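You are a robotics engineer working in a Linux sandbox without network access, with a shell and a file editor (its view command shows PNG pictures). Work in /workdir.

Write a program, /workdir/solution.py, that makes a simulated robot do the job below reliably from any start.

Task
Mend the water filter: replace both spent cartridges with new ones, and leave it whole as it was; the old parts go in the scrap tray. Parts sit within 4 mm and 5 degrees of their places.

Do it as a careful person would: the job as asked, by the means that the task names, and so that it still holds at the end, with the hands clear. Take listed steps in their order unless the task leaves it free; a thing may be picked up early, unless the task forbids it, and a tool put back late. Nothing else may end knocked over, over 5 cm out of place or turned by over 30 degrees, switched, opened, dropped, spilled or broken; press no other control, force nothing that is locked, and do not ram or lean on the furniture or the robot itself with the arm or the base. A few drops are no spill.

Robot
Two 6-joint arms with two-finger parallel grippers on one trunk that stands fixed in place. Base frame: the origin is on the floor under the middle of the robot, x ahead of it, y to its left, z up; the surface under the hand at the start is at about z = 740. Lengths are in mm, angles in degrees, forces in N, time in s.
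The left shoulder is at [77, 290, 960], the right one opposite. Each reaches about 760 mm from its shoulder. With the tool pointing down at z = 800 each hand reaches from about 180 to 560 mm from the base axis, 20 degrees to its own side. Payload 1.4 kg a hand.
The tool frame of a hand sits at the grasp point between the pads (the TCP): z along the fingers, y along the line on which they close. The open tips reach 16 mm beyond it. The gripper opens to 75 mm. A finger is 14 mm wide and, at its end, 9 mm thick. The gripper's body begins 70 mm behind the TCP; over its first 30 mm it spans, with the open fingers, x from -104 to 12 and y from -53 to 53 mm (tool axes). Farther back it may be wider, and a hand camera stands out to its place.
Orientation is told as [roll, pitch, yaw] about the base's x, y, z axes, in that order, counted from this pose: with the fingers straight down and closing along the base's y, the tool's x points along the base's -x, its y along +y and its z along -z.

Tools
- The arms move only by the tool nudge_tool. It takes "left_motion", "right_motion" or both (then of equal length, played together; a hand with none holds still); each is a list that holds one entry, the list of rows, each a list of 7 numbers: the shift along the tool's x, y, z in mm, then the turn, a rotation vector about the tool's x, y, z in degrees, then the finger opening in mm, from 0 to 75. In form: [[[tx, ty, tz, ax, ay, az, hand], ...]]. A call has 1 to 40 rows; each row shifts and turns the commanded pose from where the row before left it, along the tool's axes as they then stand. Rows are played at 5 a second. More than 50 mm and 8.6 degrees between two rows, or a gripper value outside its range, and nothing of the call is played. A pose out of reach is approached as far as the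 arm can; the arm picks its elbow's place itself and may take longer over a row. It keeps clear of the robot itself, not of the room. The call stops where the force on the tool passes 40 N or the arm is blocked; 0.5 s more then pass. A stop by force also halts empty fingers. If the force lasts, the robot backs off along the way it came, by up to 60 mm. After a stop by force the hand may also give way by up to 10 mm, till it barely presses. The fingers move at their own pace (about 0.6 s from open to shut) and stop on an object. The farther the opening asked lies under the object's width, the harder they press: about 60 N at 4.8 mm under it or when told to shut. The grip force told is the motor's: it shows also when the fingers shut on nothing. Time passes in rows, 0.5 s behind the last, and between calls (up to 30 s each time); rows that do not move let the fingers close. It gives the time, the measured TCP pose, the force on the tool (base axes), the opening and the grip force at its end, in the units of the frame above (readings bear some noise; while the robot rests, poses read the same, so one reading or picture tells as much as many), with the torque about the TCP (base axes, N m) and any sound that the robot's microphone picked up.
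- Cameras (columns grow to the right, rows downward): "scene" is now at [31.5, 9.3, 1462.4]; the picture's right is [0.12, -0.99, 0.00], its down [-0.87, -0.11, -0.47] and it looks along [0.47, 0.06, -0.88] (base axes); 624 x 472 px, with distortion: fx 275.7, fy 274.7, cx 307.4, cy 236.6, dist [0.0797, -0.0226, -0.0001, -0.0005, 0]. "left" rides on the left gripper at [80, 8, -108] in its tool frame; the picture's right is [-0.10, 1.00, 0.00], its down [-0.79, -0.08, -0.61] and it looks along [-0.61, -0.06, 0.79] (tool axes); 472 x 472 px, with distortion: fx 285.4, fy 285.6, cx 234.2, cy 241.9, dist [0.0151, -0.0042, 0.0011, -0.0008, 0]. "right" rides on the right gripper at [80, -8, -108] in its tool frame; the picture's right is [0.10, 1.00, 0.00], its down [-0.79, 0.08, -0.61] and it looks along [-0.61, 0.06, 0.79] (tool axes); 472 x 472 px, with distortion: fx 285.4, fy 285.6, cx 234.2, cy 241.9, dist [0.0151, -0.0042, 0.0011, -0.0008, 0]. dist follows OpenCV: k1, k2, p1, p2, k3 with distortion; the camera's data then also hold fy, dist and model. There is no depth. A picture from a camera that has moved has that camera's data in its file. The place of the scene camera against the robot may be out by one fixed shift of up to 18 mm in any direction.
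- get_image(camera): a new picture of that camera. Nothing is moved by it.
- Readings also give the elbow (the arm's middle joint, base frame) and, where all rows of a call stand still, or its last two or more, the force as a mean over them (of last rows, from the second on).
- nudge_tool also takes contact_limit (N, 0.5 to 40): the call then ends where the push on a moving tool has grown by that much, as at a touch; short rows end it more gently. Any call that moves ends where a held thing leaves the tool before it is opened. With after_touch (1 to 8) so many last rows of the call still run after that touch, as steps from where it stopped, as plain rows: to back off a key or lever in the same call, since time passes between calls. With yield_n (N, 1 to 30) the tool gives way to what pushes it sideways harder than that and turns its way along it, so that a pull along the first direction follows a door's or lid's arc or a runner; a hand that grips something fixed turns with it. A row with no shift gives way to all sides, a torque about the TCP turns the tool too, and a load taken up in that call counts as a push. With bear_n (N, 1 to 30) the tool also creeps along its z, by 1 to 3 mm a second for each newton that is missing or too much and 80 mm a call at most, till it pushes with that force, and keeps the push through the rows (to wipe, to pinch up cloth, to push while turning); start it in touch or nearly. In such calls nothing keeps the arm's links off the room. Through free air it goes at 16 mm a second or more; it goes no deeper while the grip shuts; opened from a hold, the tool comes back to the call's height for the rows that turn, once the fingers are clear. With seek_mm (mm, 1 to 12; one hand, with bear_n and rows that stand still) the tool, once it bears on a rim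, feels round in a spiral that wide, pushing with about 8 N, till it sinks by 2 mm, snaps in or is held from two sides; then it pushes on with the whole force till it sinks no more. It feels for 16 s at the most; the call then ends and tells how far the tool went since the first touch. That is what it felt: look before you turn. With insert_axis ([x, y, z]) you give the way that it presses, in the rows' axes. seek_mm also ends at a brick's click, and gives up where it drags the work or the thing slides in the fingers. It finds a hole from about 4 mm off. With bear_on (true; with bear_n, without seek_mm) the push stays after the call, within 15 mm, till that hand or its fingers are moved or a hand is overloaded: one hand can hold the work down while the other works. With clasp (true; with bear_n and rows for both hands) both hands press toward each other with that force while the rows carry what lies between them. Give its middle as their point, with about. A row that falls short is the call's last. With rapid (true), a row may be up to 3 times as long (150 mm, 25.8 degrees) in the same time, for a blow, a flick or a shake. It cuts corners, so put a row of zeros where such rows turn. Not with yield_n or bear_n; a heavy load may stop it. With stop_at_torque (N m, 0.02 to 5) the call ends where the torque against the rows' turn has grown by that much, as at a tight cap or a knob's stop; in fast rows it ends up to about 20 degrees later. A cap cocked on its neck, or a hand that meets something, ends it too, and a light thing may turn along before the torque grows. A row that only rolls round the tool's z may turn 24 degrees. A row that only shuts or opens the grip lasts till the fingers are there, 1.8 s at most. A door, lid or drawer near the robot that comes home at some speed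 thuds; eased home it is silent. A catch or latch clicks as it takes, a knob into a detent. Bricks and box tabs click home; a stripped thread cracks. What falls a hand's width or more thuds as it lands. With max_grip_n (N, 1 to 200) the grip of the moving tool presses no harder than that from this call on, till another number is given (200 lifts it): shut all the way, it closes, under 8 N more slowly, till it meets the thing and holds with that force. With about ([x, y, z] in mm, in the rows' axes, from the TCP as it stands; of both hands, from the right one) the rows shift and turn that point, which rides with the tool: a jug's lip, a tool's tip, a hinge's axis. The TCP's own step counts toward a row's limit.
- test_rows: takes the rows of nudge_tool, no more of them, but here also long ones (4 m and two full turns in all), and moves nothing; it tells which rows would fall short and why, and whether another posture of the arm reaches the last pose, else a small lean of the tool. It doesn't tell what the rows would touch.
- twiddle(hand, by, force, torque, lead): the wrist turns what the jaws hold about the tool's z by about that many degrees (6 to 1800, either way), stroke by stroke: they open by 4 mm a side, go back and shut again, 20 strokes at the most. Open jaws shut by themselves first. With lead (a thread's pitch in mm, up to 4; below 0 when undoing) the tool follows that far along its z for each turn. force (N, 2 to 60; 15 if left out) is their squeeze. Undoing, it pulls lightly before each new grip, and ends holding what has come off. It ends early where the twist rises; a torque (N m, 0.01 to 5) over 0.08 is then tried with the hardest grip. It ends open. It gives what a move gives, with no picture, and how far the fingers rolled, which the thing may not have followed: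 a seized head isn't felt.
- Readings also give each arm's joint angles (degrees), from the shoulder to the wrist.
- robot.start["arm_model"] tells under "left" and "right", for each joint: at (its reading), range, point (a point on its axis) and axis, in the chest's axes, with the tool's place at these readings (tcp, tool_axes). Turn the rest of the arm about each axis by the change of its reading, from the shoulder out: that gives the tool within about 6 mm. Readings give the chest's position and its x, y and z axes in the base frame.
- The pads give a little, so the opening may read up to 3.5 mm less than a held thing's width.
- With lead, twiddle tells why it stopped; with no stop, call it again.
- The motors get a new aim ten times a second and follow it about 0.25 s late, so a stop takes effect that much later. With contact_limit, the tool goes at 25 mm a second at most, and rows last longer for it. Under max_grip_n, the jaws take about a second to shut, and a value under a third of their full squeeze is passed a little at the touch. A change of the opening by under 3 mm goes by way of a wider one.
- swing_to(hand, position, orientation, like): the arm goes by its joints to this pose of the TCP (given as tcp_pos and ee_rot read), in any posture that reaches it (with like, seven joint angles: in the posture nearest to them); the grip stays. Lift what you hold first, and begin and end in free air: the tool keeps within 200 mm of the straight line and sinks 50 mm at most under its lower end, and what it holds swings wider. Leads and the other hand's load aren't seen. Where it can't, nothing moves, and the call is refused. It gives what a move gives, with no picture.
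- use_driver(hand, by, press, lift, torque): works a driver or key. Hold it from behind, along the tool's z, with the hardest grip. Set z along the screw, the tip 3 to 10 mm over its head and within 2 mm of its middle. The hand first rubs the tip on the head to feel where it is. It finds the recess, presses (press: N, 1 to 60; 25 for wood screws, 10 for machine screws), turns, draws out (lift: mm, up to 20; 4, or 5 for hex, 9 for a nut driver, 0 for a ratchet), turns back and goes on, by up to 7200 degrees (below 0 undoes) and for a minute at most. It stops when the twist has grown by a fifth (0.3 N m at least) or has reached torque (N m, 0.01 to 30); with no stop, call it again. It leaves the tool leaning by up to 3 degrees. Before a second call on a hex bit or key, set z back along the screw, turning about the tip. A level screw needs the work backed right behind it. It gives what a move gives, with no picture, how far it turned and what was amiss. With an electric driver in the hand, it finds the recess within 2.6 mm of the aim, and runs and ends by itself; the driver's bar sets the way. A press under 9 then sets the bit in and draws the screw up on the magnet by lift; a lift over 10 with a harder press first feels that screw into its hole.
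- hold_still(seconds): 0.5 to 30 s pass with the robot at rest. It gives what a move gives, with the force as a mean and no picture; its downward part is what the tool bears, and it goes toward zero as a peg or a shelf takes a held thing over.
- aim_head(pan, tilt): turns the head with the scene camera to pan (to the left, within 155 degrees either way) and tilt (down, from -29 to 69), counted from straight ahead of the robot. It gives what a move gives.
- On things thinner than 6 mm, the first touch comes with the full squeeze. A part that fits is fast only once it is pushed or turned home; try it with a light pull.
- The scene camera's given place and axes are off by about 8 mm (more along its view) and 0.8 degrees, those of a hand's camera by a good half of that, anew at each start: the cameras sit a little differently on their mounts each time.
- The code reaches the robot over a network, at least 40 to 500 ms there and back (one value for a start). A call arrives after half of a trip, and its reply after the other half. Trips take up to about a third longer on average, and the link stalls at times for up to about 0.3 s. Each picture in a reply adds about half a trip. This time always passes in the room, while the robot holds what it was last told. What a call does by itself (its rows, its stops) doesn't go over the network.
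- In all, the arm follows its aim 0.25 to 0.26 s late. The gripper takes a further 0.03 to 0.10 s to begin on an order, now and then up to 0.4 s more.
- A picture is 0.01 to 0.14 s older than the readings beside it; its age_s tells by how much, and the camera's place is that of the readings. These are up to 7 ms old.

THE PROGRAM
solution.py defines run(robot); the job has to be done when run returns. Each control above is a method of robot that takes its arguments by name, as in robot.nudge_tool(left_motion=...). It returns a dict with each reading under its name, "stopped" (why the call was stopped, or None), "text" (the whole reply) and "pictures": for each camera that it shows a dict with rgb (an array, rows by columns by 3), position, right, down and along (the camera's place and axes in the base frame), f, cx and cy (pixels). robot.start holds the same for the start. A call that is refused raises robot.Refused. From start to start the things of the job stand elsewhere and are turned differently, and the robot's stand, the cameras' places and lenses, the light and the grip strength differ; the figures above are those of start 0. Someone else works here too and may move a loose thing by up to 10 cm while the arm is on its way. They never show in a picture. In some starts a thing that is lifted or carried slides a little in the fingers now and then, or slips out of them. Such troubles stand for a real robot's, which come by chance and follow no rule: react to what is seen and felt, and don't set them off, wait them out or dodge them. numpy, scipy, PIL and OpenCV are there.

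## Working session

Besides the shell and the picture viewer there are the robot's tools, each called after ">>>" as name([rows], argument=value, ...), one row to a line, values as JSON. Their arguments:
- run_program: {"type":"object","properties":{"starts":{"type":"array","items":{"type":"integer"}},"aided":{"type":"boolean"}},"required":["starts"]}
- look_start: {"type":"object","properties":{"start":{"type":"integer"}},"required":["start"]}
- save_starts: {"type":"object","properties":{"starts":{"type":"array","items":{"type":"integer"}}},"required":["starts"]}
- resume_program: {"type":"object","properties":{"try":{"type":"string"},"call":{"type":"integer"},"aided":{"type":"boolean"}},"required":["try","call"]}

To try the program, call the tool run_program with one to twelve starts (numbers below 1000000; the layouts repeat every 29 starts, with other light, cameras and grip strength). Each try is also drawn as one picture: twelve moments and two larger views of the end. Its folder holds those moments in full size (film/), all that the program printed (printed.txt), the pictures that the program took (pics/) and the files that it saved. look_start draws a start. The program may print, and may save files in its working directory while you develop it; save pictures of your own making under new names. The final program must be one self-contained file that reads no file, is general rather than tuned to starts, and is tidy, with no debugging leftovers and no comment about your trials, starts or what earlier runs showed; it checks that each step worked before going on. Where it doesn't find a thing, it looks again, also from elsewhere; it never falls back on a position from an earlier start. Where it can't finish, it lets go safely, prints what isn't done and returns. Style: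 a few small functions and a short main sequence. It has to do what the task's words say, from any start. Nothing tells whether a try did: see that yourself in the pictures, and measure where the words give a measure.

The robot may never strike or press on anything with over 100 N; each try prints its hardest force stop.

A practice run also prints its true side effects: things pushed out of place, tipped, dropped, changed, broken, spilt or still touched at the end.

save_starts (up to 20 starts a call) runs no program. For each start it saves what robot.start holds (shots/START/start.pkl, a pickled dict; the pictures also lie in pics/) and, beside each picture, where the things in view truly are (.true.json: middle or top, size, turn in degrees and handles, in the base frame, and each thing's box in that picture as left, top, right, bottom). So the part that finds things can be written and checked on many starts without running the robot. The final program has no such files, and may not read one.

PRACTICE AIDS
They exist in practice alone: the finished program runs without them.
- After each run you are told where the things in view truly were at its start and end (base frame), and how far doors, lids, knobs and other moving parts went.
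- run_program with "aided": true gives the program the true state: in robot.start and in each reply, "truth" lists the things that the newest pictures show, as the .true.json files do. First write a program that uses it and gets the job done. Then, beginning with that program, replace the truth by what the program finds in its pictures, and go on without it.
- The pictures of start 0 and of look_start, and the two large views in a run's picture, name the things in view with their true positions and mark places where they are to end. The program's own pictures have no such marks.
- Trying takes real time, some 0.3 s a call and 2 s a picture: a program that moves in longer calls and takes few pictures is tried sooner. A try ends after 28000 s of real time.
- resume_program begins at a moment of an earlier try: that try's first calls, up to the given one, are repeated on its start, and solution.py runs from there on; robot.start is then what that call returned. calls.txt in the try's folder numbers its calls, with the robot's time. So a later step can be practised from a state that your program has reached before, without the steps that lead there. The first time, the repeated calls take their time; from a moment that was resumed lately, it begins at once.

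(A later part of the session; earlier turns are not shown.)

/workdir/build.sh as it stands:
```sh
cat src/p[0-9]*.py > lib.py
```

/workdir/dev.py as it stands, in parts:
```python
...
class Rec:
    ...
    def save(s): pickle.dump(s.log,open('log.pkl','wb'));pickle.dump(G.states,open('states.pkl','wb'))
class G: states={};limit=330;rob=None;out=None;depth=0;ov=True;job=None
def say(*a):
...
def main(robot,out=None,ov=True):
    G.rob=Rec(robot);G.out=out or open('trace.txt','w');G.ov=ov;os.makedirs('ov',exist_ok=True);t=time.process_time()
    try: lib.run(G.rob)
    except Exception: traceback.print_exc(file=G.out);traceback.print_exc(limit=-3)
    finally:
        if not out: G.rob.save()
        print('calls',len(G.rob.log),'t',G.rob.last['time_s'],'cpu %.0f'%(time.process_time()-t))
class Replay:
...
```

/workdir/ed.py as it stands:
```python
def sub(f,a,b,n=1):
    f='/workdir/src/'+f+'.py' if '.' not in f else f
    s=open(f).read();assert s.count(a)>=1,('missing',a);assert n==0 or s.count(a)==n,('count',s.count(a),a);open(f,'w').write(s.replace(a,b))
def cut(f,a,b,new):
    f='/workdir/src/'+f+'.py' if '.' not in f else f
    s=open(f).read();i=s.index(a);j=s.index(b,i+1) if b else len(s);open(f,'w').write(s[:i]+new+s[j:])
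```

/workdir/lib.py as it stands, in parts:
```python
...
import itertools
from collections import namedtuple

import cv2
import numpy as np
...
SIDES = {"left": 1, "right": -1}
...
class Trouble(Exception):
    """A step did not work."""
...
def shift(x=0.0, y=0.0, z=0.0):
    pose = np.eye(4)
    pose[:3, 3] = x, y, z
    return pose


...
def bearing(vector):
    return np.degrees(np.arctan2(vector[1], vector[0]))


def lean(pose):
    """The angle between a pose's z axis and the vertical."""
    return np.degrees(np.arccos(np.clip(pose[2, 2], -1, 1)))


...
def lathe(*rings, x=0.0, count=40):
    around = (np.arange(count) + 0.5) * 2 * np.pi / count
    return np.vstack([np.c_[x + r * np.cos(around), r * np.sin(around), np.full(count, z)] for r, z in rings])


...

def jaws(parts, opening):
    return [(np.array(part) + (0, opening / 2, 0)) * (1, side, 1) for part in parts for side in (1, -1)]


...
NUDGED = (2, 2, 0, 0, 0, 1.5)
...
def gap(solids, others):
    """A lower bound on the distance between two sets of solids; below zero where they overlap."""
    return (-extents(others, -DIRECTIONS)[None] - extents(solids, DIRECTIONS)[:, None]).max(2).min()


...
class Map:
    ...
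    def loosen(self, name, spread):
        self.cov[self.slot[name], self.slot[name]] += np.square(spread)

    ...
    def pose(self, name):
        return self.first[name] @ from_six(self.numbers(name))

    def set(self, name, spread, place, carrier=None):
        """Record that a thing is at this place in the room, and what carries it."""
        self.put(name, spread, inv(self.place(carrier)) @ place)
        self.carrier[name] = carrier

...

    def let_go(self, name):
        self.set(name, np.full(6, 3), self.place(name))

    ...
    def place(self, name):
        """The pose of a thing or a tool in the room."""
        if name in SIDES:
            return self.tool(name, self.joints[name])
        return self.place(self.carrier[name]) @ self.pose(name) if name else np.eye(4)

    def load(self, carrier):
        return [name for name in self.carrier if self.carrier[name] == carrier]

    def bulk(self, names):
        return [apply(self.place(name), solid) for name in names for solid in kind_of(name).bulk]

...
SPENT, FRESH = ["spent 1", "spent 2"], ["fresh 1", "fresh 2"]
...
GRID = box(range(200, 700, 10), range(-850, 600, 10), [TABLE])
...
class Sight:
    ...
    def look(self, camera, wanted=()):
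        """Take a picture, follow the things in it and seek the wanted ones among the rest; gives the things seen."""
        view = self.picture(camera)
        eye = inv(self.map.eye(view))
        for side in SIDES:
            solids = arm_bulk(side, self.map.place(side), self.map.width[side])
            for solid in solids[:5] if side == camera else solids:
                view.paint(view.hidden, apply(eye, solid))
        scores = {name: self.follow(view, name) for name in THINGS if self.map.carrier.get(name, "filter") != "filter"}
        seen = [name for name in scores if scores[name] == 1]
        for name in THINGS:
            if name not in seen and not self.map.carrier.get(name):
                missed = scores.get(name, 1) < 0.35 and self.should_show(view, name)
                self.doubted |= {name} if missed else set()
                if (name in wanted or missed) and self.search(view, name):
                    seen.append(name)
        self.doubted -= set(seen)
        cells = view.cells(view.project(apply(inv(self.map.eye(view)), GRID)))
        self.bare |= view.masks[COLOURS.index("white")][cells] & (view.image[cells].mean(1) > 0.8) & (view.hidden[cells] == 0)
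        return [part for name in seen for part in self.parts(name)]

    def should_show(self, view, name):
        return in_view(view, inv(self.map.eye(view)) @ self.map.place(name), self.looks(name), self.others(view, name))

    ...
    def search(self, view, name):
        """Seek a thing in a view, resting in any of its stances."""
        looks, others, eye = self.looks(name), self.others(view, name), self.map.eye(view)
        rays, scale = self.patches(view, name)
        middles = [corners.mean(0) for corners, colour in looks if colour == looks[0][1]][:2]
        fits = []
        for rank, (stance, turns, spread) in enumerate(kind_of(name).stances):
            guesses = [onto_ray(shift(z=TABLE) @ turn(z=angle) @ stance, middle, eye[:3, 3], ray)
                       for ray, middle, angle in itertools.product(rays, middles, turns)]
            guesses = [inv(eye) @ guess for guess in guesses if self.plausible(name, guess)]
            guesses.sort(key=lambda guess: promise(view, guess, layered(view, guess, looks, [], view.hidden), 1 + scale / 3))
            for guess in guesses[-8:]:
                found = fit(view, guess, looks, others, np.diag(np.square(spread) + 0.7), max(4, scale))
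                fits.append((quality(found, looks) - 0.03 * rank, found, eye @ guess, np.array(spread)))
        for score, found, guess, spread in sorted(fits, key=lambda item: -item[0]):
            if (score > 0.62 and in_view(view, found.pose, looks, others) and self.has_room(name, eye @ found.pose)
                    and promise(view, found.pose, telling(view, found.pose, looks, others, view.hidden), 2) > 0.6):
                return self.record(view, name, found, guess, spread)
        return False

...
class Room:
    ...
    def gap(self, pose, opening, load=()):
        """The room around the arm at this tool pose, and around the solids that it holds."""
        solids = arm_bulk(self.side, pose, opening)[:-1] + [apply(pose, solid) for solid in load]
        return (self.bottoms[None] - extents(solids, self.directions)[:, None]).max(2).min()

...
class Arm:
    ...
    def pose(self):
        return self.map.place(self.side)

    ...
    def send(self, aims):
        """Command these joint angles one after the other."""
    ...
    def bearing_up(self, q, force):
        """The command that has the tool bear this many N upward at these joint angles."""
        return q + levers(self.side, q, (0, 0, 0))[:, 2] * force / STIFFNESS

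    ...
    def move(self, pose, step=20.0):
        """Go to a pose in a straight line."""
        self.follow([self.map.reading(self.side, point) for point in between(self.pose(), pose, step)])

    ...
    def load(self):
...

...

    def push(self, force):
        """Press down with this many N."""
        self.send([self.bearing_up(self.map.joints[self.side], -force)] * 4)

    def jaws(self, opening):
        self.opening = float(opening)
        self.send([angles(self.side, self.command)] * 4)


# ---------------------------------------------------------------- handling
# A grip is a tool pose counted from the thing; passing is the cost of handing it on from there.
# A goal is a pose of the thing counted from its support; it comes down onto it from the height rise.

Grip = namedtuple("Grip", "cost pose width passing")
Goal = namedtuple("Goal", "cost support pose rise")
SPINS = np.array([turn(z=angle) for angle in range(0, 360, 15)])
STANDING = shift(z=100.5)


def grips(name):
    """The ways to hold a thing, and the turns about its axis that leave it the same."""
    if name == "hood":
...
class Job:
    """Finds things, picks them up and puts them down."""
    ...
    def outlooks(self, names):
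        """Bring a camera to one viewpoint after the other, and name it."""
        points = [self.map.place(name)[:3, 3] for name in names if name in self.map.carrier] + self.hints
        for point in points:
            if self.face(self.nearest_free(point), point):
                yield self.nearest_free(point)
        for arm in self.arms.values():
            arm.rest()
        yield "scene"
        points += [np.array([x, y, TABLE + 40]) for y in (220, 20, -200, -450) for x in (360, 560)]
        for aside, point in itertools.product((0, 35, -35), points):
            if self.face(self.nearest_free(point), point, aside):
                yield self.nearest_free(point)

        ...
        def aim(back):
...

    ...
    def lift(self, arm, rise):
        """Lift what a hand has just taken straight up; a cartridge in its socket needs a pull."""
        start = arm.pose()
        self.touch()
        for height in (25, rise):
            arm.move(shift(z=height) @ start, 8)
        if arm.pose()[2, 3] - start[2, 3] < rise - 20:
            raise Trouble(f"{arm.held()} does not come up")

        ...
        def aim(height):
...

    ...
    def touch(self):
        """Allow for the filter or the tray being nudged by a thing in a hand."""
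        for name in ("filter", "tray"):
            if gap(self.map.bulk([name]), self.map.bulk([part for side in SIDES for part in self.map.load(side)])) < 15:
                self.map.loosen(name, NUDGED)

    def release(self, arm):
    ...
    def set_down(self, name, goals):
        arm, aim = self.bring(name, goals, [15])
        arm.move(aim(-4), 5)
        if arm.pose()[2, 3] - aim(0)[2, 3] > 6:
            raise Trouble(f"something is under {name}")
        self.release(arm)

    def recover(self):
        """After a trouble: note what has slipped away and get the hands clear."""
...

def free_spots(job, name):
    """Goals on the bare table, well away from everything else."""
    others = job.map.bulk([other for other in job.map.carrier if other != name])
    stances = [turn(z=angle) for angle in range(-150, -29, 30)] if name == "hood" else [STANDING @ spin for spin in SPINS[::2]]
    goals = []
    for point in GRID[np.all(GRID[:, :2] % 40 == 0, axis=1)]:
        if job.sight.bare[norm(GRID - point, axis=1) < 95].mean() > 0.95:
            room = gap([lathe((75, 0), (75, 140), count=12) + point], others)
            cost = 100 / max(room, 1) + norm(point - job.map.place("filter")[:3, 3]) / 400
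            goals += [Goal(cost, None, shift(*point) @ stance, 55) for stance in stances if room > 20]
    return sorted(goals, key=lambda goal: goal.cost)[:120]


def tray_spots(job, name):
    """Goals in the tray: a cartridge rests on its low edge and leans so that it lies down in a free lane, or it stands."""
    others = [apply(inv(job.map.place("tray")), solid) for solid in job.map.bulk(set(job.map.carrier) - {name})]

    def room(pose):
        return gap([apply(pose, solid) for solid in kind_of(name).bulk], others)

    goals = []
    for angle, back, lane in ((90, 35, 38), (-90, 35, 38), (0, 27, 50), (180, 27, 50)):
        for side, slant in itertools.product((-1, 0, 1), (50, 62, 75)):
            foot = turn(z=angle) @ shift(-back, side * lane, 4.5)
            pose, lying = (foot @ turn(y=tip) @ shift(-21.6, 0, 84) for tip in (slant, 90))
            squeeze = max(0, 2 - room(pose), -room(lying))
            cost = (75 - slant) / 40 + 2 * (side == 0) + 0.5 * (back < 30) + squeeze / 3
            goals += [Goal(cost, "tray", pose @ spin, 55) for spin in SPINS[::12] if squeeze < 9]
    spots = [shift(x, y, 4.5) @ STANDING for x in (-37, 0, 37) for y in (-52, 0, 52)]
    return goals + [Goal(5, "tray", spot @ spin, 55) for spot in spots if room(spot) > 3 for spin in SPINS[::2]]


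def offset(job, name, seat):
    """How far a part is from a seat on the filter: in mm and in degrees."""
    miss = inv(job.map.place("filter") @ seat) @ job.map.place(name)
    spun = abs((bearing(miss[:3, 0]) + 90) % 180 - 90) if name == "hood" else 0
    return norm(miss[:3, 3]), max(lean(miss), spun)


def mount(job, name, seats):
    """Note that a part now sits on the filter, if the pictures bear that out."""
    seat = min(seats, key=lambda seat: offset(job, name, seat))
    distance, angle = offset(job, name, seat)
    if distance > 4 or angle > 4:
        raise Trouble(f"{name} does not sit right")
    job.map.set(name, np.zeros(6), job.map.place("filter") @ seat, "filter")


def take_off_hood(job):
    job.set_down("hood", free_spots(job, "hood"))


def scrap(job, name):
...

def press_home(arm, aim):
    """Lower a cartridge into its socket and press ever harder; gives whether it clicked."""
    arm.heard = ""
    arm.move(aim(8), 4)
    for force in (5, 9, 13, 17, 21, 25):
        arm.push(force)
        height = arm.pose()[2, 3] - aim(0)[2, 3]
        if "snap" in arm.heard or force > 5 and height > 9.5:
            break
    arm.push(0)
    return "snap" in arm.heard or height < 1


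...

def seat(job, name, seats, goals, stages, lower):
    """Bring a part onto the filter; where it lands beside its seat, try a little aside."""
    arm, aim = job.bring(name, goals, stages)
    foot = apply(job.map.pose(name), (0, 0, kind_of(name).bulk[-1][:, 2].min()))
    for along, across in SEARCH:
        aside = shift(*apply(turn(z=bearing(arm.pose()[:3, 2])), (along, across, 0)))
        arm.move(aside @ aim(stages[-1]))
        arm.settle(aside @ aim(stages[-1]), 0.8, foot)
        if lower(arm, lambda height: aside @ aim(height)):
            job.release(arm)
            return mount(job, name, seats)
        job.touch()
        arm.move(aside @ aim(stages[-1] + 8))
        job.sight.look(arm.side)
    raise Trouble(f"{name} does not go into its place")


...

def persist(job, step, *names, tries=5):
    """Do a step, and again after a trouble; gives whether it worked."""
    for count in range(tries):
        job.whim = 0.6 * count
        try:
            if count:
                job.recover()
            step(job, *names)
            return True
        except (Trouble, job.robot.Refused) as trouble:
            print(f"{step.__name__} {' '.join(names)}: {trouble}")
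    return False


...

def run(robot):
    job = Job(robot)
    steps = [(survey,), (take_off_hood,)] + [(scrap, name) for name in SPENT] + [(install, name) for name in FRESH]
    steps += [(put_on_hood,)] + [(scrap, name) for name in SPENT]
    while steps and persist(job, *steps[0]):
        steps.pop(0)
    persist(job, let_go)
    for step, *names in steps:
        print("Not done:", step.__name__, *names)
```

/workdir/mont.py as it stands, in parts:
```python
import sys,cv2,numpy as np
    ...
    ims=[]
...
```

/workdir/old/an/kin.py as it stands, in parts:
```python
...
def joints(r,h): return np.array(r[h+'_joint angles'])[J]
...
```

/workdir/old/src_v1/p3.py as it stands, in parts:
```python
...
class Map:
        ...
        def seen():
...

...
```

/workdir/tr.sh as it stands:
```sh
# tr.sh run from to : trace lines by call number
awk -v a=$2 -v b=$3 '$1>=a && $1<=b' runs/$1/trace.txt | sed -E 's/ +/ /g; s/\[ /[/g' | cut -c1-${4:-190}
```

View /workdir/v/a.png

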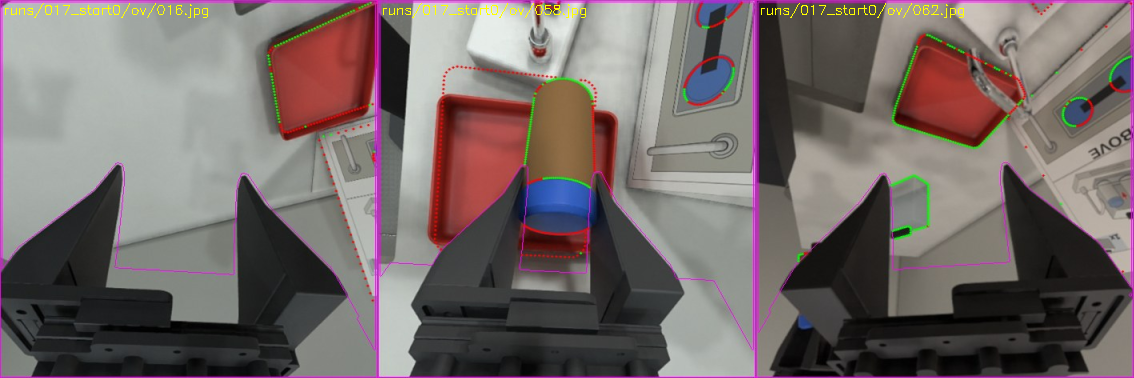

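```bash
cd /workdir && mkdir -p old/src_017 && cp src/*.py old/src_017/ && cat > e.py <<'E'
from ed import *
sub('p1','from collections import namedtuple\n','from collections import namedtuple\nfrom contextlib import suppress\n')
cut('p7','    def push(self, force):','    def jaws(','''    def push(self, force):
        """Press down with this many N; the arm may well report that it is blocked."""
        with suppress(Trouble):
            self.send([self.bearing_up(self.map.joints[self.side], -force) + self.lead.mean(0)] * 4)

    def press(self, aim, height, forces):
        """Lower a held thing to aim(height) and press ever harder, till it clicks or plainly stands on a rim.

        Gives how far it has stayed over aim(0).
        """
        self.heard = ""
        self.move(aim(height), 4)
        for force in forces:
            self.push(force)
            height = 0 if "snap" in self.heard else self.pose()[2, 3] - aim(0)[2, 3]
            if "snap" in self.heard or force > 5 and height > 10:
                break
        self.push(0)
        return height

''')
sub('p8','''        arm.move(aim(-4), 5)
        if arm.pose()[2, 3] - aim(0)[2, 3] > 6:
''','''        if arm.press(aim, -3, [3]) > 6:
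''')
sub('p8','''        for arm in self.arms.values():
            if arm.opening == 0:
''','''        self.touch()
        for arm in self.arms.values():
            if arm.opening == 0:
''')
sub('p8','''        for name in ("filter", "tray"):
            if gap(self.map.bulk([name]), self.map.bulk([part for side in SIDES for part in self.map.load(side)])) < 15:
                self.map.loosen(name, NUDGED)
''','''        held = self.map.bulk(self.map.load("left") + self.map.load("right"))
        for name in ("filter", "tray"):
            if held and gap(self.map.bulk([name]), held) < 15:
                self.map.loosen(name, NUDGED)
''')
cut('p9','def press_home','def seat(','''def press_home(arm, aim):
    return arm.press(aim, 8, (5, 9, 13, 17, 21, 25)) < 1


def lower_home(arm, aim):
    return arm.press(aim, -5, [4]) < 4.5


''')
cut('p9','def offset(','def take_off_hood','''def offset(job, name, seat):
    """How far a part is from a seat on the filter: aside and up in mm, and in degrees."""
    miss = inv(job.map.place("filter") @ seat) @ job.map.place(name)
    spun = abs((bearing(miss[:3, 0]) + 90) % 180 - 90) if name == "hood" else 0
    return norm(miss[:2, 3]), abs(miss[2, 3]), max(lean(miss), spun)


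def mount(job, name, seats):
    """Note that a part now sits on the filter, if the pictures bear that out."""
    seat = min(seats, key=lambda seat: offset(job, name, seat))
    if np.greater(offset(job, name, seat), (7, 4.5, 5)).any():
        raise Trouble(f"{name} does not sit right")
    job.map.set(name, np.zeros(6), job.map.place("filter") @ seat, "filter")


''')
cut('p9','def free_spots','def tray_spots','''def free_spots(job, name):
    """Goals on the bare table, well away from everything else."""
    others = job.map.bulk(set(job.map.carrier) - {name})
    radius, stances = (75, SPINS[14:23:2]) if name == "hood" else (25, STANDING @ SPINS[::2])
    goals = []
    for point in GRID[np.all(GRID[:, :2] % 40 == 0, axis=1)]:
        if job.sight.bare[norm(GRID - point, axis=1) < radius + 20].mean() > 0.95:
            room = gap([lathe((radius, 0), (radius, 140), count=12) + point], others)
            cost = 100 / max(room, 1) + norm(point - job.map.place("filter")[:3, 3]) / 400
            goals += [Goal(cost, None, shift(*point) @ stance, 55) for stance in stances if room > 20]
    return sorted(goals, key=lambda goal: goal.cost)[:int(9000 / radius)]


''')
sub('p5','''                missed = scores.get(name, 1) < 0.35 and self.should_show(view, name)
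                self.doubted |= {name} if missed else set()
                if (name in wanted or missed) and self.search(view, name):
                    seen.append(name)
''','''                due = name not in scores or self.should_show(view, name)
                missed = due and scores.get(name, 1) < 0.35
                self.doubted |= {name} if missed else set()
                if (missed or name in wanted and (due or name in self.doubted)) and self.search(view, name):
                    seen.append(name)
''')
sub('p5','''        for score, found, guess, spread in sorted(fits, key=lambda item: -item[0]):
            if (score > 0.62 and in_view''','''        fits.sort(key=lambda item: -item[0])
        for score, found, guess, spread in fits:
            if (score > max(0.62, fits[0][0] - 0.15) and in_view''')
cut('p9','def persist(','def let_go','''def persist(job, step, *names, tries=6):
    """Do a step, and again after a trouble; gives the last trouble if it never worked."""
    for count in range(tries):
        job.whim = 0.6 * count
        try:
            if count:
                job.recover()
            return step(job, *names)
        except (Trouble, job.robot.Refused) as trouble:
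            reason = str(trouble)
    return reason


''')
cut('p9','def run(robot)',None,'''def check_tray(job):
    for name in SPENT:
        scrap(job, name)


def run(robot):
    job = Job(robot)
    steps = [(survey,), (take_off_hood,), *((scrap, name) for name in SPENT), *((install, name) for name in FRESH),
             (put_on_hood,), (check_tray,)]
    while steps:
        trouble = persist(job, *steps[0])
        if trouble:
            print(f"Gave up: {trouble}. Not done:", ", ".join(" ".join([step.__name__, *names]) for step, *names in steps))
            break
        steps.pop(0)
    trouble = persist(job, let_go)
    if trouble:
        print(f"The hands are not clear: {trouble}.")
''')
sub('dev.py',"        if not out: G.rob.save()\n","        if not out: G.rob.save();print(*[' '.join(l.split()[:1]+l.split()[3:])[:60]+';' for l in open('trace.txt') if 'TROUBLE' in l][:12])\n")
sub('dev.py',"limit=330","limit=450")
E
python3 e.py && sh build.sh && python3 -c "
import lib,numpy as np
print([round(lib.bearing(s[:3,0])) for s in lib.SPINS[14:23:2]])" && cat sim.py | head -70
```

```text
[-150, -120, -90, -60, -30]
"""kinematic test of the planner on true layouts"""
from off import *
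import os
def true_poses(i):
    T=lay.things(i);g=lambda n:[t for t in T if t['name']==n];P={}
    h=g('filter hood')[0];P['filter']=shift(*h['centre'][:2],740)@turn(z=h['yaw'])
    t=g('scrap tray');P['tray']=shift(*t[0]['centre'][:2],740)@turn(z=t[0]['yaw'])
    old=pickle.load(open(f'v/poses{i}.pkl','rb')) if os.path.exists(f'v/poses{i}.pkl') else {}
    fix=P['filter']@inv(old['filter']) if old else None
    for n,k in(('leaflet','filter leaflet'),('holder','cartridge holder')):
        t=g(k)
        if t: P[n]=shift(*t[0]['centre'][:2],740)@turn(z=t[0]['yaw'])
        elif n in old: P[n]=fix@old[n]
        elif n=='leaflet': P[n]=shift(h['centre'][0]+215,h['centre'][1],740)@turn(z=-90)
    for k,t in enumerate(g('fresh cartridge')):
        p=shift(*t['centre'])@shift(z=46)
        if t['tilt']>5:
            o=min((old[n] for n in FRESH),key=lambda o:norm(apply(o,(0,0,-46))-t['centre']));p=o.copy();p[:3,3]+=t['centre']-apply(o,(0,0,-46))
        P[FRESH[k]]=p
    return P
class SimRobot:
    class Refused(Exception): pass
    def __init__(s,start): s.start=start
class SimSight(Sight):
    def check_camera(s,side): return True
    def look(s,camera,wanted=()):
        m=s.map;s.job.looks+=1
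        if not m.carrier:
            for n,p in s.P.items(): m.set(n,np.zeros(6),p)
            for n,p in MOUNTED.items(): m.set(n,np.zeros(6),m.place('filter')@p,'filter')
            f=s.P['filter'][:3,3];t=s.P['tray'][:3,3]
            s.bare=(GRID[:,0]>f[0]-120)&(GRID[:,0]<f[0]+300)&(GRID[:,1]<f[1]+380)&(GRID[:,1]>t[1]-350)
        return list(m.carrier)
class SimArm(Arm):
    def follow(s,goals,fine=1):
        s.job.rows+=len(goals)+3;s.job.calls+=1
        for q in goals:
            if np.minimum(q-LOWEST,HIGHEST-q).min()<-3: print('   OUT OF RANGE',s.side,q);break
        s.map.joints[s.side]=goals[-1];return np.zeros(6)
    def push(s,f): s.heard='snap';s.move(shift(z=-8*(f>0))@s.pose())
    def jaws(s,o):
        s.opening=o;s.job.rows+=4
        s.map.width[s.side]=o if o else s.job.nextw
def patch(job,V):
    og=job.grasp
    def grasp(arm,name,grip,spin):
        job.nextw=grip.width;p=job.map.place(name)@spin@grip.pose
        job.notes.append('%s:%s%s t%.0f h%.0f'%(name[:2],arm.side[0],'LOW' if grip.pose[2,3]<-30 and name!='hood' else 'w%d'%grip.width if name=='hood' else '',180-lean(p),bearing(p[:3,2])))
        og(arm,name,grip,spin)
    job.grasp=grasp
    orl=job.release
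    def release(arm):
        p=arm.pose();job.notes.append('->(%.0f,%.0f) t%.0f h%.0f l%.0f|'%(*p[:2,3],180-lean(p),bearing(p[:3,2]),lean(job.map.place(arm.held()))))
        n=arm.held();P=job.map.place(n)
        if n=='hood' : P[2,3]=770 if P[2,3]>750 else 740
        elif n in FRESH: P[2,3]-=2
        else: P[2,3]+=4
        job.map.set(n,np.zeros(6),P,arm.side)
        orl(arm)
    job.release=release
_route=Room.route
def route(s,goal,opening,load):
    t=time.time()
    try: r=_route(s,goal,opening,load)
    except Trouble:
        p=s.map.place(s.side);print('   route fail',s.side,p[:3,3],'gap %.1f'%s.gap(p,opening,load),s.map.joints[s.side],'->',goal[:3,3],'gap %.1f'%s.gap(goal,opening,load),s.map.reading(s.side,goal));raise
    if VERB: print('   route',s.side,len(r),'%.1fs'%(time.time()-t),goal[:3,3],s.map.reading(s.side,goal))
    return r
Room.route=route
VERB='-v' in sys.argv
```

>>> run_program(starts=[0,22,1,2,5,7,18,23], aided=true)

```text
start 0: the program ran to its end; ended at 478 s after 243 calls; force stops 0; side effects: none; picture: runs/018_start0/film.png
truly, at the start (base frame, mm): water filter middle [383.0, -38.0, 828.0], turned -104.0 degrees; filter hood middle [393.0, -18.0, 839.0], turned -104.0 degrees; fresh cartridge middle [320.0, 189.0, 794.0], turned -78.0 degrees; fresh cartridge middle [357.0, 278.0, 762.0], turned 52.0 degrees; spent cartridge middle [401.0, 18.0, 825.0], turned -104.0 degrees; spent cartridge middle [384.0, -54.0, 825.0], turned -104.0 degrees; filter scrap top [385.0, -240.0, 744.0], turned -90.0 degrees; cartridge holder middle [438.0, 179.0, 751.0], turned -87.0 degrees; scrap tray middle [385.0, -240.0, 755.0], turned -90.0 degrees; filter leaflet middle [602.0, -39.0, 873.0], turned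 -94.0 degrees
truly, at the end (base frame, mm): water filter middle [383.0, -38.0, 828.0], turned -104.0 degrees; filter hood middle [392.0, -18.0, 839.0], turned -103.0 degrees; fresh cartridge middle [384.0, -55.0, 825.0], turned -92.0 degrees; fresh cartridge middle [401.0, 17.0, 825.0], turned -125.0 degrees; spent cartridge middle [333.0, -226.0, 766.0], turned 180.0 degrees; spent cartridge middle [444.0, -227.0, 766.0], turned -1.0 degrees; filter scrap top [385.0, -239.0, 744.0], turned -90.0 degrees; scrap tray middle [385.0, -239.0, 755.0], turned -90.0 degrees; cartridge holder middle [438.0, 179.0, 751.0], turned -87.0 degrees

calls 244 t 477.6 cpu 94

start 22: the program ran to its end; ended at 584 s after 273 calls; force stops 0; side effects: none; picture: runs/018_start22/film.png
truly, at the start (base frame, mm): water filter middle [505.0, 62.0, 828.0], turned -88.0 degrees; filter hood middle [509.0, 84.0, 839.0], turned -88.0 degrees; fresh cartridge middle [605.0, 329.0, 782.0], turned 56.0 degrees; fresh cartridge middle [437.0, 240.0, 794.0], turned 48.0 degrees; spent cartridge middle [507.0, 121.0, 825.0], turned -88.0 degrees; spent cartridge middle [510.0, 47.0, 825.0], turned -88.0 degrees; filter scrap top [485.0, -140.0, 744.0], turned -90.0 degrees; scrap tray middle [485.0, -140.0, 755.0], turned -90.0 degrees; cartridge holder middle [520.0, 300.0, 751.0], turned -90.0 degrees
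truly, at the end (base frame, mm): water filter middle [501.0, 61.0, 828.0], turned -85.0 degrees; filter hood middle [572.0, -481.0, 809.0], turned -118.0 degrees; fresh cartridge middle [501.0, 115.0, 827.0], turned -10.0 degrees; fresh cartridge middle [507.0, 45.0, 825.0], turned 8.0 degrees; spent cartridge middle [465.0, -97.0, 766.0], turned -92.0 degrees; spent cartridge middle [470.0, -174.0, 766.0], turned -90.0 degrees; filter scrap top [485.0, -140.0, 744.0], turned -90.0 degrees; cartridge holder middle [520.0, 300.0, 751.0], turned -90.0 degrees
Gave up: filter is not where it was. Not done: put_on_hood, check_tray
211 filter is not where it was; 220 filter is not where it was; 229 filter is not where it was; 238 filter is not where it was; 247 filter is not where it was; 256 filter is not where it was;
calls 274 t 584.1 cpu 112

start 1: the program ran to its end; ended at 687 s after 288 calls; force stops 0; side effects: filter fresh on the floor; picture: runs/018_start1/film.png
truly, at the start (base frame, mm): water filter middle [487.0, 25.0, 828.0], turned -103.0 degrees; filter hood middle [497.0, 45.0, 839.0], turned -103.0 degrees; fresh cartridge middle [422.0, 289.0, 794.0], turned 37.0 degrees; fresh cartridge middle [565.0, 150.0, 762.0], turned 48.0 degrees; spent cartridge middle [505.0, 81.0, 825.0], turned -103.0 degrees; spent cartridge middle [489.0, 9.0, 825.0], turned -103.0 degrees; filter scrap top [485.0, -190.0, 744.0], turned -90.0 degrees; cartridge holder middle [525.0, 250.0, 751.0], turned -114.0 degrees; scrap tray middle [485.0, -190.0, 755.0], turned -90.0 degrees
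truly, at the end (base frame, mm): water filter middle [487.0, 25.0, 828.0], turned -103.0 degrees; filter hood middle [531.0, -555.0, 809.0], turned -120.0 degrees; fresh cartridge middle [485.0, 522.0, 22.0], turned -61.0 degrees; fresh cartridge middle [565.0, 150.0, 762.0], turned 48.0 degrees; spent cartridge middle [535.0, -176.0, 766.0], turned 180.0 degrees; spent cartridge middle [453.0, -176.0, 766.0], turned 0.0 degrees; filter scrap top [485.0, -188.0, 744.0], turned -90.0 degrees; scrap tray middle [485.0, -188.0, 755.0], turned -90.0 degrees; cartridge holder middle [525.0, 250.0, 751.0], turned -114.0 degrees
truly, parts that move: door lever turns from 0 (shut) to 40 (open) degrees: -0 at the start, -0 to -0 on the way, -0 at the end; door turns from 0 (shut) to 100 (open) degrees: 0 at the start, 0 to 0 on the way, 0 at the end
Gave up: filter is not where it was. Not done: install fresh 1, install fresh 2, put_on_hood, check_tray
71 tray is not where it was; 144 the left arm was stopped; 162 filter is not where it was; 171 filter is not where it was; 183 filter is not where it was; 192 filter is not where it was; 201 filter is not where it was; 287 not found: fresh 1;
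calls 289 t 687.0 cpu 141

start 2: the program ran to its end; ended at 595 s after 243 calls; force stops 0; side effects: none; picture: runs/018_start2/film.png
truly, at the start (base frame, mm): water filter middle [377.0, -20.0, 828.0], turned -82.0 degrees; filter hood middle [379.0, 2.0, 839.0], turned -82.0 degrees; fresh cartridge middle [527.0, 249.0, 794.0], turned 38.0 degrees; fresh cartridge middle [487.0, 276.0, 762.0], turned 120.0 degrees; spent cartridge middle [374.0, 39.0, 825.0], turned -82.0 degrees; spent cartridge middle [383.0, -34.0, 825.0], turned -82.0 degrees; filter scrap top [385.0, -240.0, 744.0], turned -90.0 degrees; scrap tray middle [385.0, -240.0, 755.0], turned -90.0 degrees; filter leaflet middle [613.0, -16.0, 873.0], turned -91.0 degrees; cartridge holder middle [401.0, 203.0, 751.0], turned -88.0 degrees
truly, at the end (base frame, mm): water filter middle [377.0, -20.0, 828.0], turned -82.0 degrees; filter hood middle [379.0, 2.0, 839.0], turned -81.0 degrees; fresh cartridge middle [384.0, -35.0, 825.0], turned -14.0 degrees; fresh cartridge middle [373.0, 38.0, 825.0], turned 47.0 degrees; spent cartridge middle [371.0, -196.0, 766.0], turned -90.0 degrees; spent cartridge middle [360.0, -266.0, 766.0], turned -89.0 degrees; filter scrap top [385.0, -240.0, 744.0], turned -90.0 degrees; scrap tray middle [385.0, -240.0, 755.0], turned -90.0 degrees; cartridge holder middle [401.0, 203.0, 751.0], turned -88.0 degrees
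truly, parts that move: door lever turns from 0 (shut) to 40 (open) degrees: -0 at the start, -0 to -0 on the way, -0 at the end

calls 244 t 594.5 cpu 103

start 5: the program ran to its end; ended at 476 s after 240 calls; force stops 0; side effects: none; picture: runs/018_start5/film.png
truly, at the start (base frame, mm): water filter middle [332.0, -141.0, 828.0], turned -91.0 degrees; filter hood middle [337.0, -119.0, 839.0], turned -91.0 degrees; fresh cartridge middle [448.0, 190.0, 794.0], turned 131.0 degrees; fresh cartridge middle [426.0, 100.0, 802.0], turned -123.0 degrees; spent cartridge middle [338.0, -82.0, 825.0], turned -91.0 degrees; spent cartridge middle [336.0, -156.0, 825.0], turned -91.0 degrees; filter scrap top [385.0, -340.0, 744.0], turned -90.0 degrees; scrap tray middle [385.0, -340.0, 755.0], turned -90.0 degrees; filter leaflet middle [604.0, -172.0, 873.0], turned -88.0 degrees; cartridge holder middle [405.0, 79.0, 751.0], turned -57.0 degrees
truly, at the end (base frame, mm): water filter middle [332.0, -141.0, 828.0], turned -91.0 degrees; filter hood middle [336.0, -120.0, 839.0], turned -91.0 degrees; fresh cartridge middle [336.0, -158.0, 825.0], turned 85.0 degrees; fresh cartridge middle [338.0, -83.0, 825.0], turned -154.0 degrees; spent cartridge middle [437.0, -352.0, 766.0], turned 0.0 degrees; spent cartridge middle [344.0, -327.0, 766.0], turned 1.0 degrees; filter scrap top [385.0, -340.0, 744.0], turned -90.0 degrees; scrap tray middle [385.0, -340.0, 755.0], turned -90.0 degrees
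truly, parts that move: door lever turns from 0 (shut) to 40 (open) degrees: -0 at the start, -0 to -0 on the way, -0 at the end

calls 241 t 475.7 cpu 94

start 7: the program ran to its end; ended at 612 s after 265 calls; force stops 0; side effects: none; picture: runs/018_start7/film.png
truly, at the start (base frame, mm): water filter middle [408.0, 10.0, 828.0], turned -98.0 degrees; filter hood middle [415.0, 31.0, 839.0], turned -98.0 degrees; fresh cartridge middle [384.0, 236.0, 794.0], turned 73.0 degrees; fresh cartridge middle [518.0, 58.0, 794.0], turned 3.0 degrees; spent cartridge middle [421.0, 67.0, 825.0], turned -98.0 degrees; spent cartridge middle [410.0, -6.0, 825.0], turned -98.0 degrees; filter scrap top [435.0, -190.0, 744.0], turned -90.0 degrees; scrap tray middle [435.0, -190.0, 755.0], turned -90.0 degrees; cartridge holder middle [470.0, 250.0, 751.0], turned -90.0 degrees; filter leaflet middle [663.0, 32.0, 873.0], turned -90.0 degrees
truly, at the end (base frame, mm): water filter middle [408.0, 10.0, 828.0], turned -98.0 degrees; filter hood middle [471.0, -557.0, 809.0], turned -120.0 degrees; fresh cartridge middle [411.0, -7.0, 825.0], turned -9.0 degrees; fresh cartridge middle [421.0, 67.0, 825.0], turned -4.0 degrees; spent cartridge middle [487.0, -177.0, 766.0], turned 179.0 degrees; spent cartridge middle [379.0, -176.0, 766.0], turned 179.0 degrees; filter scrap top [435.0, -188.0, 744.0], turned -90.0 degrees; cartridge holder middle [470.0, 250.0, 751.0], turned -90.0 degrees; scrap tray middle [435.0, -188.0, 755.0], turned -90.0 degrees
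Gave up: filter is not where it was. Not done: put_on_hood, check_tray
205 filter is not where it was; 214 filter is not where it was; 223 filter is not where it was; 232 filter is not where it was; 241 filter is not where it was; 250 filter is not where it was;
calls 266 t 612.1 cpu 108

start 18: the program ran to its end; ended at 1116 s after 350 calls; force stops 0; side effects: none; picture: runs/018_start18/film.png
truly, at the start (base frame, mm): water filter middle [380.0, -48.0, 828.0], turned -91.0 degrees; filter hood middle [385.0, -27.0, 839.0], turned -91.0 degrees; fresh cartridge middle [399.0, 174.0, 762.0], turned -123.0 degrees; fresh cartridge middle [280.0, -12.0, 794.0], turned 9.0 degrees; spent cartridge middle [386.0, 10.0, 825.0], turned -91.0 degrees; spent cartridge middle [385.0, -64.0, 825.0], turned -91.0 degrees; filter scrap top [335.0, -240.0, 744.0], turned -90.0 degrees; cartridge holder middle [308.0, 179.0, 751.0], turned -98.0 degrees; scrap tray middle [335.0, -240.0, 755.0], turned -90.0 degrees; filter leaflet middle [567.0, -64.0, 873.0], turned -90.0 degrees
truly, at the end (base frame, mm): water filter middle [380.0, -48.0, 828.0], turned -91.0 degrees; filter hood middle [385.0, -26.0, 839.0], turned -91.0 degrees; fresh cartridge middle [399.0, 174.0, 762.0], turned -123.0 degrees; fresh cartridge middle [280.0, -12.0, 794.0], turned 9.0 degrees; spent cartridge middle [386.0, 10.0, 825.0], turned -91.0 degrees; spent cartridge middle [385.0, -64.0, 825.0], turned -91.0 degrees; filter scrap top [335.0, -240.0, 744.0], turned -90.0 degrees; scrap tray middle [335.0, -240.0, 755.0], turned -90.0 degrees; cartridge holder middle [308.0, 179.0, 751.0], turned -98.0 degrees; door lever middle [692.0, 512.0, 1021.0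], turned to -0.0 degrees (shut 0.0, open 40.0)
truly, parts that move: door lever turns from 0 (shut) to 40 (open) degrees: -0 at the start, -0 to -0 on the way, -0 at the end
Gave up: not found: hood. Not done: take_off_hood, scrap spent 1, scrap spent 2, install fresh 1, install fresh 2, put_on_hood, check_tray
27 the right arm was stopped; 93 not found: hood; 157 not found: hood; 221 not found: hood; 285 not found: hood; 349 not found: hood;
calls 351 t 1115.9 cpu 262

start 23: the program ran to its end; ended at 1130 s after 450 calls; force stops 0; side effects: filter fresh is still touched; picture: runs/018_start23/film.png
truly, at the start (base frame, mm): water filter middle [435.0, 64.0, 828.0], turned -91.0 degrees; filter hood middle [440.0, 86.0, 839.0], turned -91.0 degrees; fresh cartridge middle [551.0, 65.0, 794.0], turned -19.0 degrees; fresh cartridge middle [603.0, 234.0, 783.0], turned -70.0 degrees; spent cartridge middle [441.0, 123.0, 825.0], turned -91.0 degrees; spent cartridge middle [440.0, 49.0, 825.0], turned -91.0 degrees; filter scrap top [485.0, -140.0, 744.0], turned -90.0 degrees; scrap tray middle [485.0, -140.0, 755.0], turned -90.0 degrees; cartridge holder middle [520.0, 300.0, 751.0], turned -90.0 degrees
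truly, at the end (base frame, mm): water filter middle [432.0, 63.0, 828.0], turned -89.0 degrees; filter hood middle [539.0, -479.0, 809.0], turned -120.0 degrees; fresh cartridge middle [438.0, 49.0, 879.0], turned -137.0 degrees; spent cartridge middle [489.0, -181.0, 766.0], turned -93.0 degrees; scrap tray middle [485.0, -140.0, 755.0], turned -90.0 degrees; filter leaflet middle [715.0, 85.0, 873.0], turned -90.0 degrees; cartridge holder middle [520.0, 300.0, 751.0], turned -90.0 degrees
Traceback (most recent call last):
  File "/workdir/off.py", line 12, in picture
    s.view=_pic(s,camera);return s.view
           ~~~~^^^^^^^^^^
  File "/workdir/lib.py", line 598, in picture
    view = View(camera, self.robot.get_image(camera=camera)["pictures"][camera])
                        ~~~~~~~~~~~~~~~~~~~~^^^^^^^^^^^^^^^
  File "/workdir/dev.py", line 16, in f
    if len(s.log)>G.limit: raise RuntimeError('call limit')
                           ^^^^^^^^^^^^^^^^^^^^^^^^^^^^^^^^
RuntimeError: call limit
77 not found: leaflet; 146 not found: leaflet; 219 not found: leaflet; 292 not found: leaflet; 433 filter is not where it was; 442 filter is not where it was;
calls 451 t 1129.6 cpu 332
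```

```bash
cd /workdir; python3 mont.py v/a.png 3 0.9 runs/018_start22/ov/211.jpg runs/018_start7/ov/205.jpg runs/018_start1/ov/162.jpg runs/018_start23/ov/433.jpg runs/018_start1/ov/071.jpg runs/018_start18/ov/0{2[0-9]}.jpg 2>&1 | tail -1; sh tr.sh 018_start22 205 220 | grep -v "=settle"; sh tr.sh 018_start1 136 162 | grep -v "=settle"; sh tr.sh 018_start18 16 40 | grep -v "=settle"
```

```text
205 395 =jaws 0 F[0 0 0] w59.1
206 397 =move (514,-517,904 t60 h-28) r miss [2.4 -1.6 6.1] [-0. -1. 0.1] F[2 -1 -2] w59.1
207 399 =move (514,-517,934 t60 h-28) r miss [1.8 -1.4 4.7] [-0. -1.1 0.1] F[0 1 -2] w59.1
208 399 =look right hod[in hand [0.7 -5.6 139.3] l2] ERR hood(3,-7,2|1)
209 407 =travel (487,86,1043 t60 h5) r miss [2.5 5.9 -0.1] [-0.6 0.2 0.5] F[4 6 1] w59.1
210 408 =move (487,86,1043 t60 h5) r miss [2.8 5.4 0.2] [-0.2 0. 0.5] F[0 0 -3] w59.1
211 408 =look right hod[in hand [0.9 -5.4 139.5] l0] let ERR 
211 408 TROUBLE filter is not where it was
211 408 recover 
212 410 =jaws 0 F[0 1 -2] w59.1
212 410 put_on_hood 
213 417 =travel (250,-420,1040 t10 h-30) r miss [-0.5 0.2 5.7] [-0.2 -0.9 0.5] F[-3 1 -3] w59.1
214 421 =travel (366,150,907 t40 h-26) l miss [-5.8 1.3 -9. ] [0.2 2.8 -1.2] F[1 -1 0] w56.5
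215 421 =look left try fir(-2,-1,1|0) sp1 let ERR filter(0,0,-0|3) fresh2(-4,4,-2|-5)
216 421 =look right try sp1 hod[in hand [1.1 -5.1 139.5] l48] ERR hood(1,-4,1|0)
217 428 =travel (250,420,1040 t10 h30) l miss [0.3 -2. 2.4] [-1.7 0.8 0.7] F[-1 0 -1] w56.5
218 435 =travel (487,83,1044 t59 h10) r miss [1.8 5.9 -1.9] [-0.6 0.1 0.5] F[-1 -1 -4] w59.1
219 436 =move (487,83,1044 t59 h10) r miss [2.6 4.5 -0.7] [-0.2 -0.1 0.3] F[0 -1 -2] w59.1
220 436 =look right hod[in hand [1.1 -5.1 139.6] l1] let ERR 
220 436 TROUBLE filter is not where it was
220 436 recover 
136 305 =look left let hor fr1 fr2 ERR 
137 308 =move (418,287,830 t35 h0) l miss [-1.2 -0.5 -0.5] [-0.2 0.3 -0. ] F[0 0 0] w62.0
142 316 =jaws 0 F[1 -1 0] w43.1
143 318 =move (419,286,855 t35 h-0) l miss [1.2 -0.2 0.3] [0. -0.3 -0. ] F[0 0 -3] w43.1
144 321 !! stopped in row 7 (left hand): the held thing left the tool; the commanded pose is now the measured one None 
144 321 TROUBLE the left arm was stopped
144 321 recover 
145 322 =jaws 0 F[0 -1 0] w0.1
146 324 =jaws 62 F[1 0 0] w62.0
146 324 install fresh 1
146 324 pick fresh 1
147 327 =travel (352,288,924 t25 h-2) l miss [1.8 -0.9 -1.7] [0.1 -0.4 -0.1] F[-1 0 -2] w62.0
148 327 =look left fir let hor fr2 fr1NEW(383,189,763 l90) ERR 
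148 327 grasp left fresh 1 (386,200,764 t20 h74) grip (-1,0,-11 t70 h0)
149 333 =jaws 62 F[-1 -1 -1] w62.0
150 338 =travel (379,173,839 t20 h74) l miss [-0.2 1.1 -1.4] [0.1 -0.3 -0.7] F[-2 1 0] w62.0
151 340 =move (379,173,839 t20 h74) l miss [0.8 0.5 -0.8] [-0.1 -0.3 -0.2] F[0 1 0] w62.0
152 340 =look left fir hor fr1 ERR 
153 343 =move (383,188,796 t20 h74) l miss [0.3 0.1 -0.7] [-0.2 -0.4 -0.3] F[-1 0 0] w62.0
154 343 =look left hor fr1 ERR 
155 346 =move (387,200,763 t20 h75) l miss [-0.6 0.6 -0.1] [-0.1 -0.5 -0.4] F[-3 2 0] w62.0
156 348 =jaws 0 F[-2 2 1] w42.8
157 350 =move (386,200,788 t20 h74) l miss [0.2 0.2 -2.5] [0. 0. 0.] F[2 -1 -1] w42.8
158 352 =move (386,200,818 t20 h74) l miss [0.1 0.7 -2.4] [0. 0. 0.] F[2 -2 -1] w42.8
159 352 =look left hor fr1[in hand [-0.5 0.4 -10.9] l90] ERR 
160 360 =travel (482,7,914 t71 h-44) l miss [1.7 1.5 -0.1] [-0.1 0.1 0.1] F[0 0 0] w42.8
161 362 =move (482,7,914 t71 h-44) l miss [1.6 1.4 -0. ] [-0.1 0.1 0.1] F[1 -1 0] w42.8
162 362 =look left try sp1 hod let fr1(-2,0,-0|0)[in hand [-0.3 0.6 -11.2] l0] ERR tray(-3,-4,-0|-1) spent1(-3,-3,1|-1) hood(-5,-6,1|1)
162 362 TROUBLE filter is not where it was
162 362 recover 
 16 64 =look right let(-1,-1,0|0) ERR 
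 16 64 take_off_hood 
 16 64 pick hood
 16 64 grasp right hood (373,-30,911 t30 h-2) grip (-0,-3,141 t30 h90)
 17 68 =jaws 75 F[1 0 1] w74.9
 18 74 =travel (333,-28,980 t30 h-2) r miss [-1. 0.8 -2.4] [-0.1 0.7 -0.3] F[0 0 0] w74.9
 19 75 =move (333,-28,980 t30 h-2) r miss [-0.9 0.6 -2.4] [-0.1 0.7 -0.3] F[1 0 -1] w74.9
 20 75 =look right fir fr1 ERR 
 21 79 =move (356,-29,941 t30 h-2) r miss [-2.9 -0.1 -0.4] [0.3 0.2 -0.2] F[-1 0 0] w74.9
 24 82 =look right fir fr1 ERR 
 25 86 =move (374,-29,911 t30 h-2) r miss [0.1 -0.1 0.7] [0.2 -0.1 0.3] F[0 2 0] w74.9
 26 87 =jaws 0 F[2 2 2] w59.3
 27 90 !! stopped in row 7 (right hand): the held thing left the tool; the commanded pose is now the measured one None 
 27 90 TROUBLE the right arm was stopped
 27 90 recover 
 28 92 =jaws 0 F[0 0 0] w0.0
 29 94 =jaws 75 F[1 0 0] w74.8
 29 94 take_off_hood 
 29 94 pick hood
 30 98 =travel (312,-85,969 t25 h41) r miss [2. -0.7 1.8] [0.4 -0.3 0.4] F[2 2 1] w74.8
 31 98 =look right fir let(-1,2,-0|0) fr1 fr2 hor ERR holder(4,2,0|-1)
 32 105 =travel (250,-420,1040 t10 h-30) r miss [-0.2 -1.9 0.1] [0.1 0. -0.1] F[0 -1 2] w74.8
 33 105 =look scene fir let fr1 fr2 ERR 
 34 112 =travel (312,-85,969 t25 h41) r miss [0. -1.1 0.5] [0.1 0.4 0.2] F[2 1 0] w74.8
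 35 112 =look right fir let fr1 fr2 hor ERR holder(4,2,0|-1)
 36 119 =travel (250,-420,1040 t10 h-30) r miss [-1.2 -1.6 0.1] [-0. 0. 0.1] F[1 0 0] w74.8
 37 123 =travel (291,239,934 t25 h-15) l miss [-2.1 2.3 -1.4] [-0.2 0.1 -0.7] F[0 1 0] w75.1
 38 123 =look left fir(-2,1,-0|0) let(-2,3,0|0) fr1(-5,2,-0|1) hor(-5,-0,-0|0) ERR 
 39 129 =travel (489,231,934 t25 h-9) l miss [1.1 1.9 1.1] [-0.2 -0.6 0.3] F[-1 0 -1] w75.1
 40 129 =look left let ERR 
```

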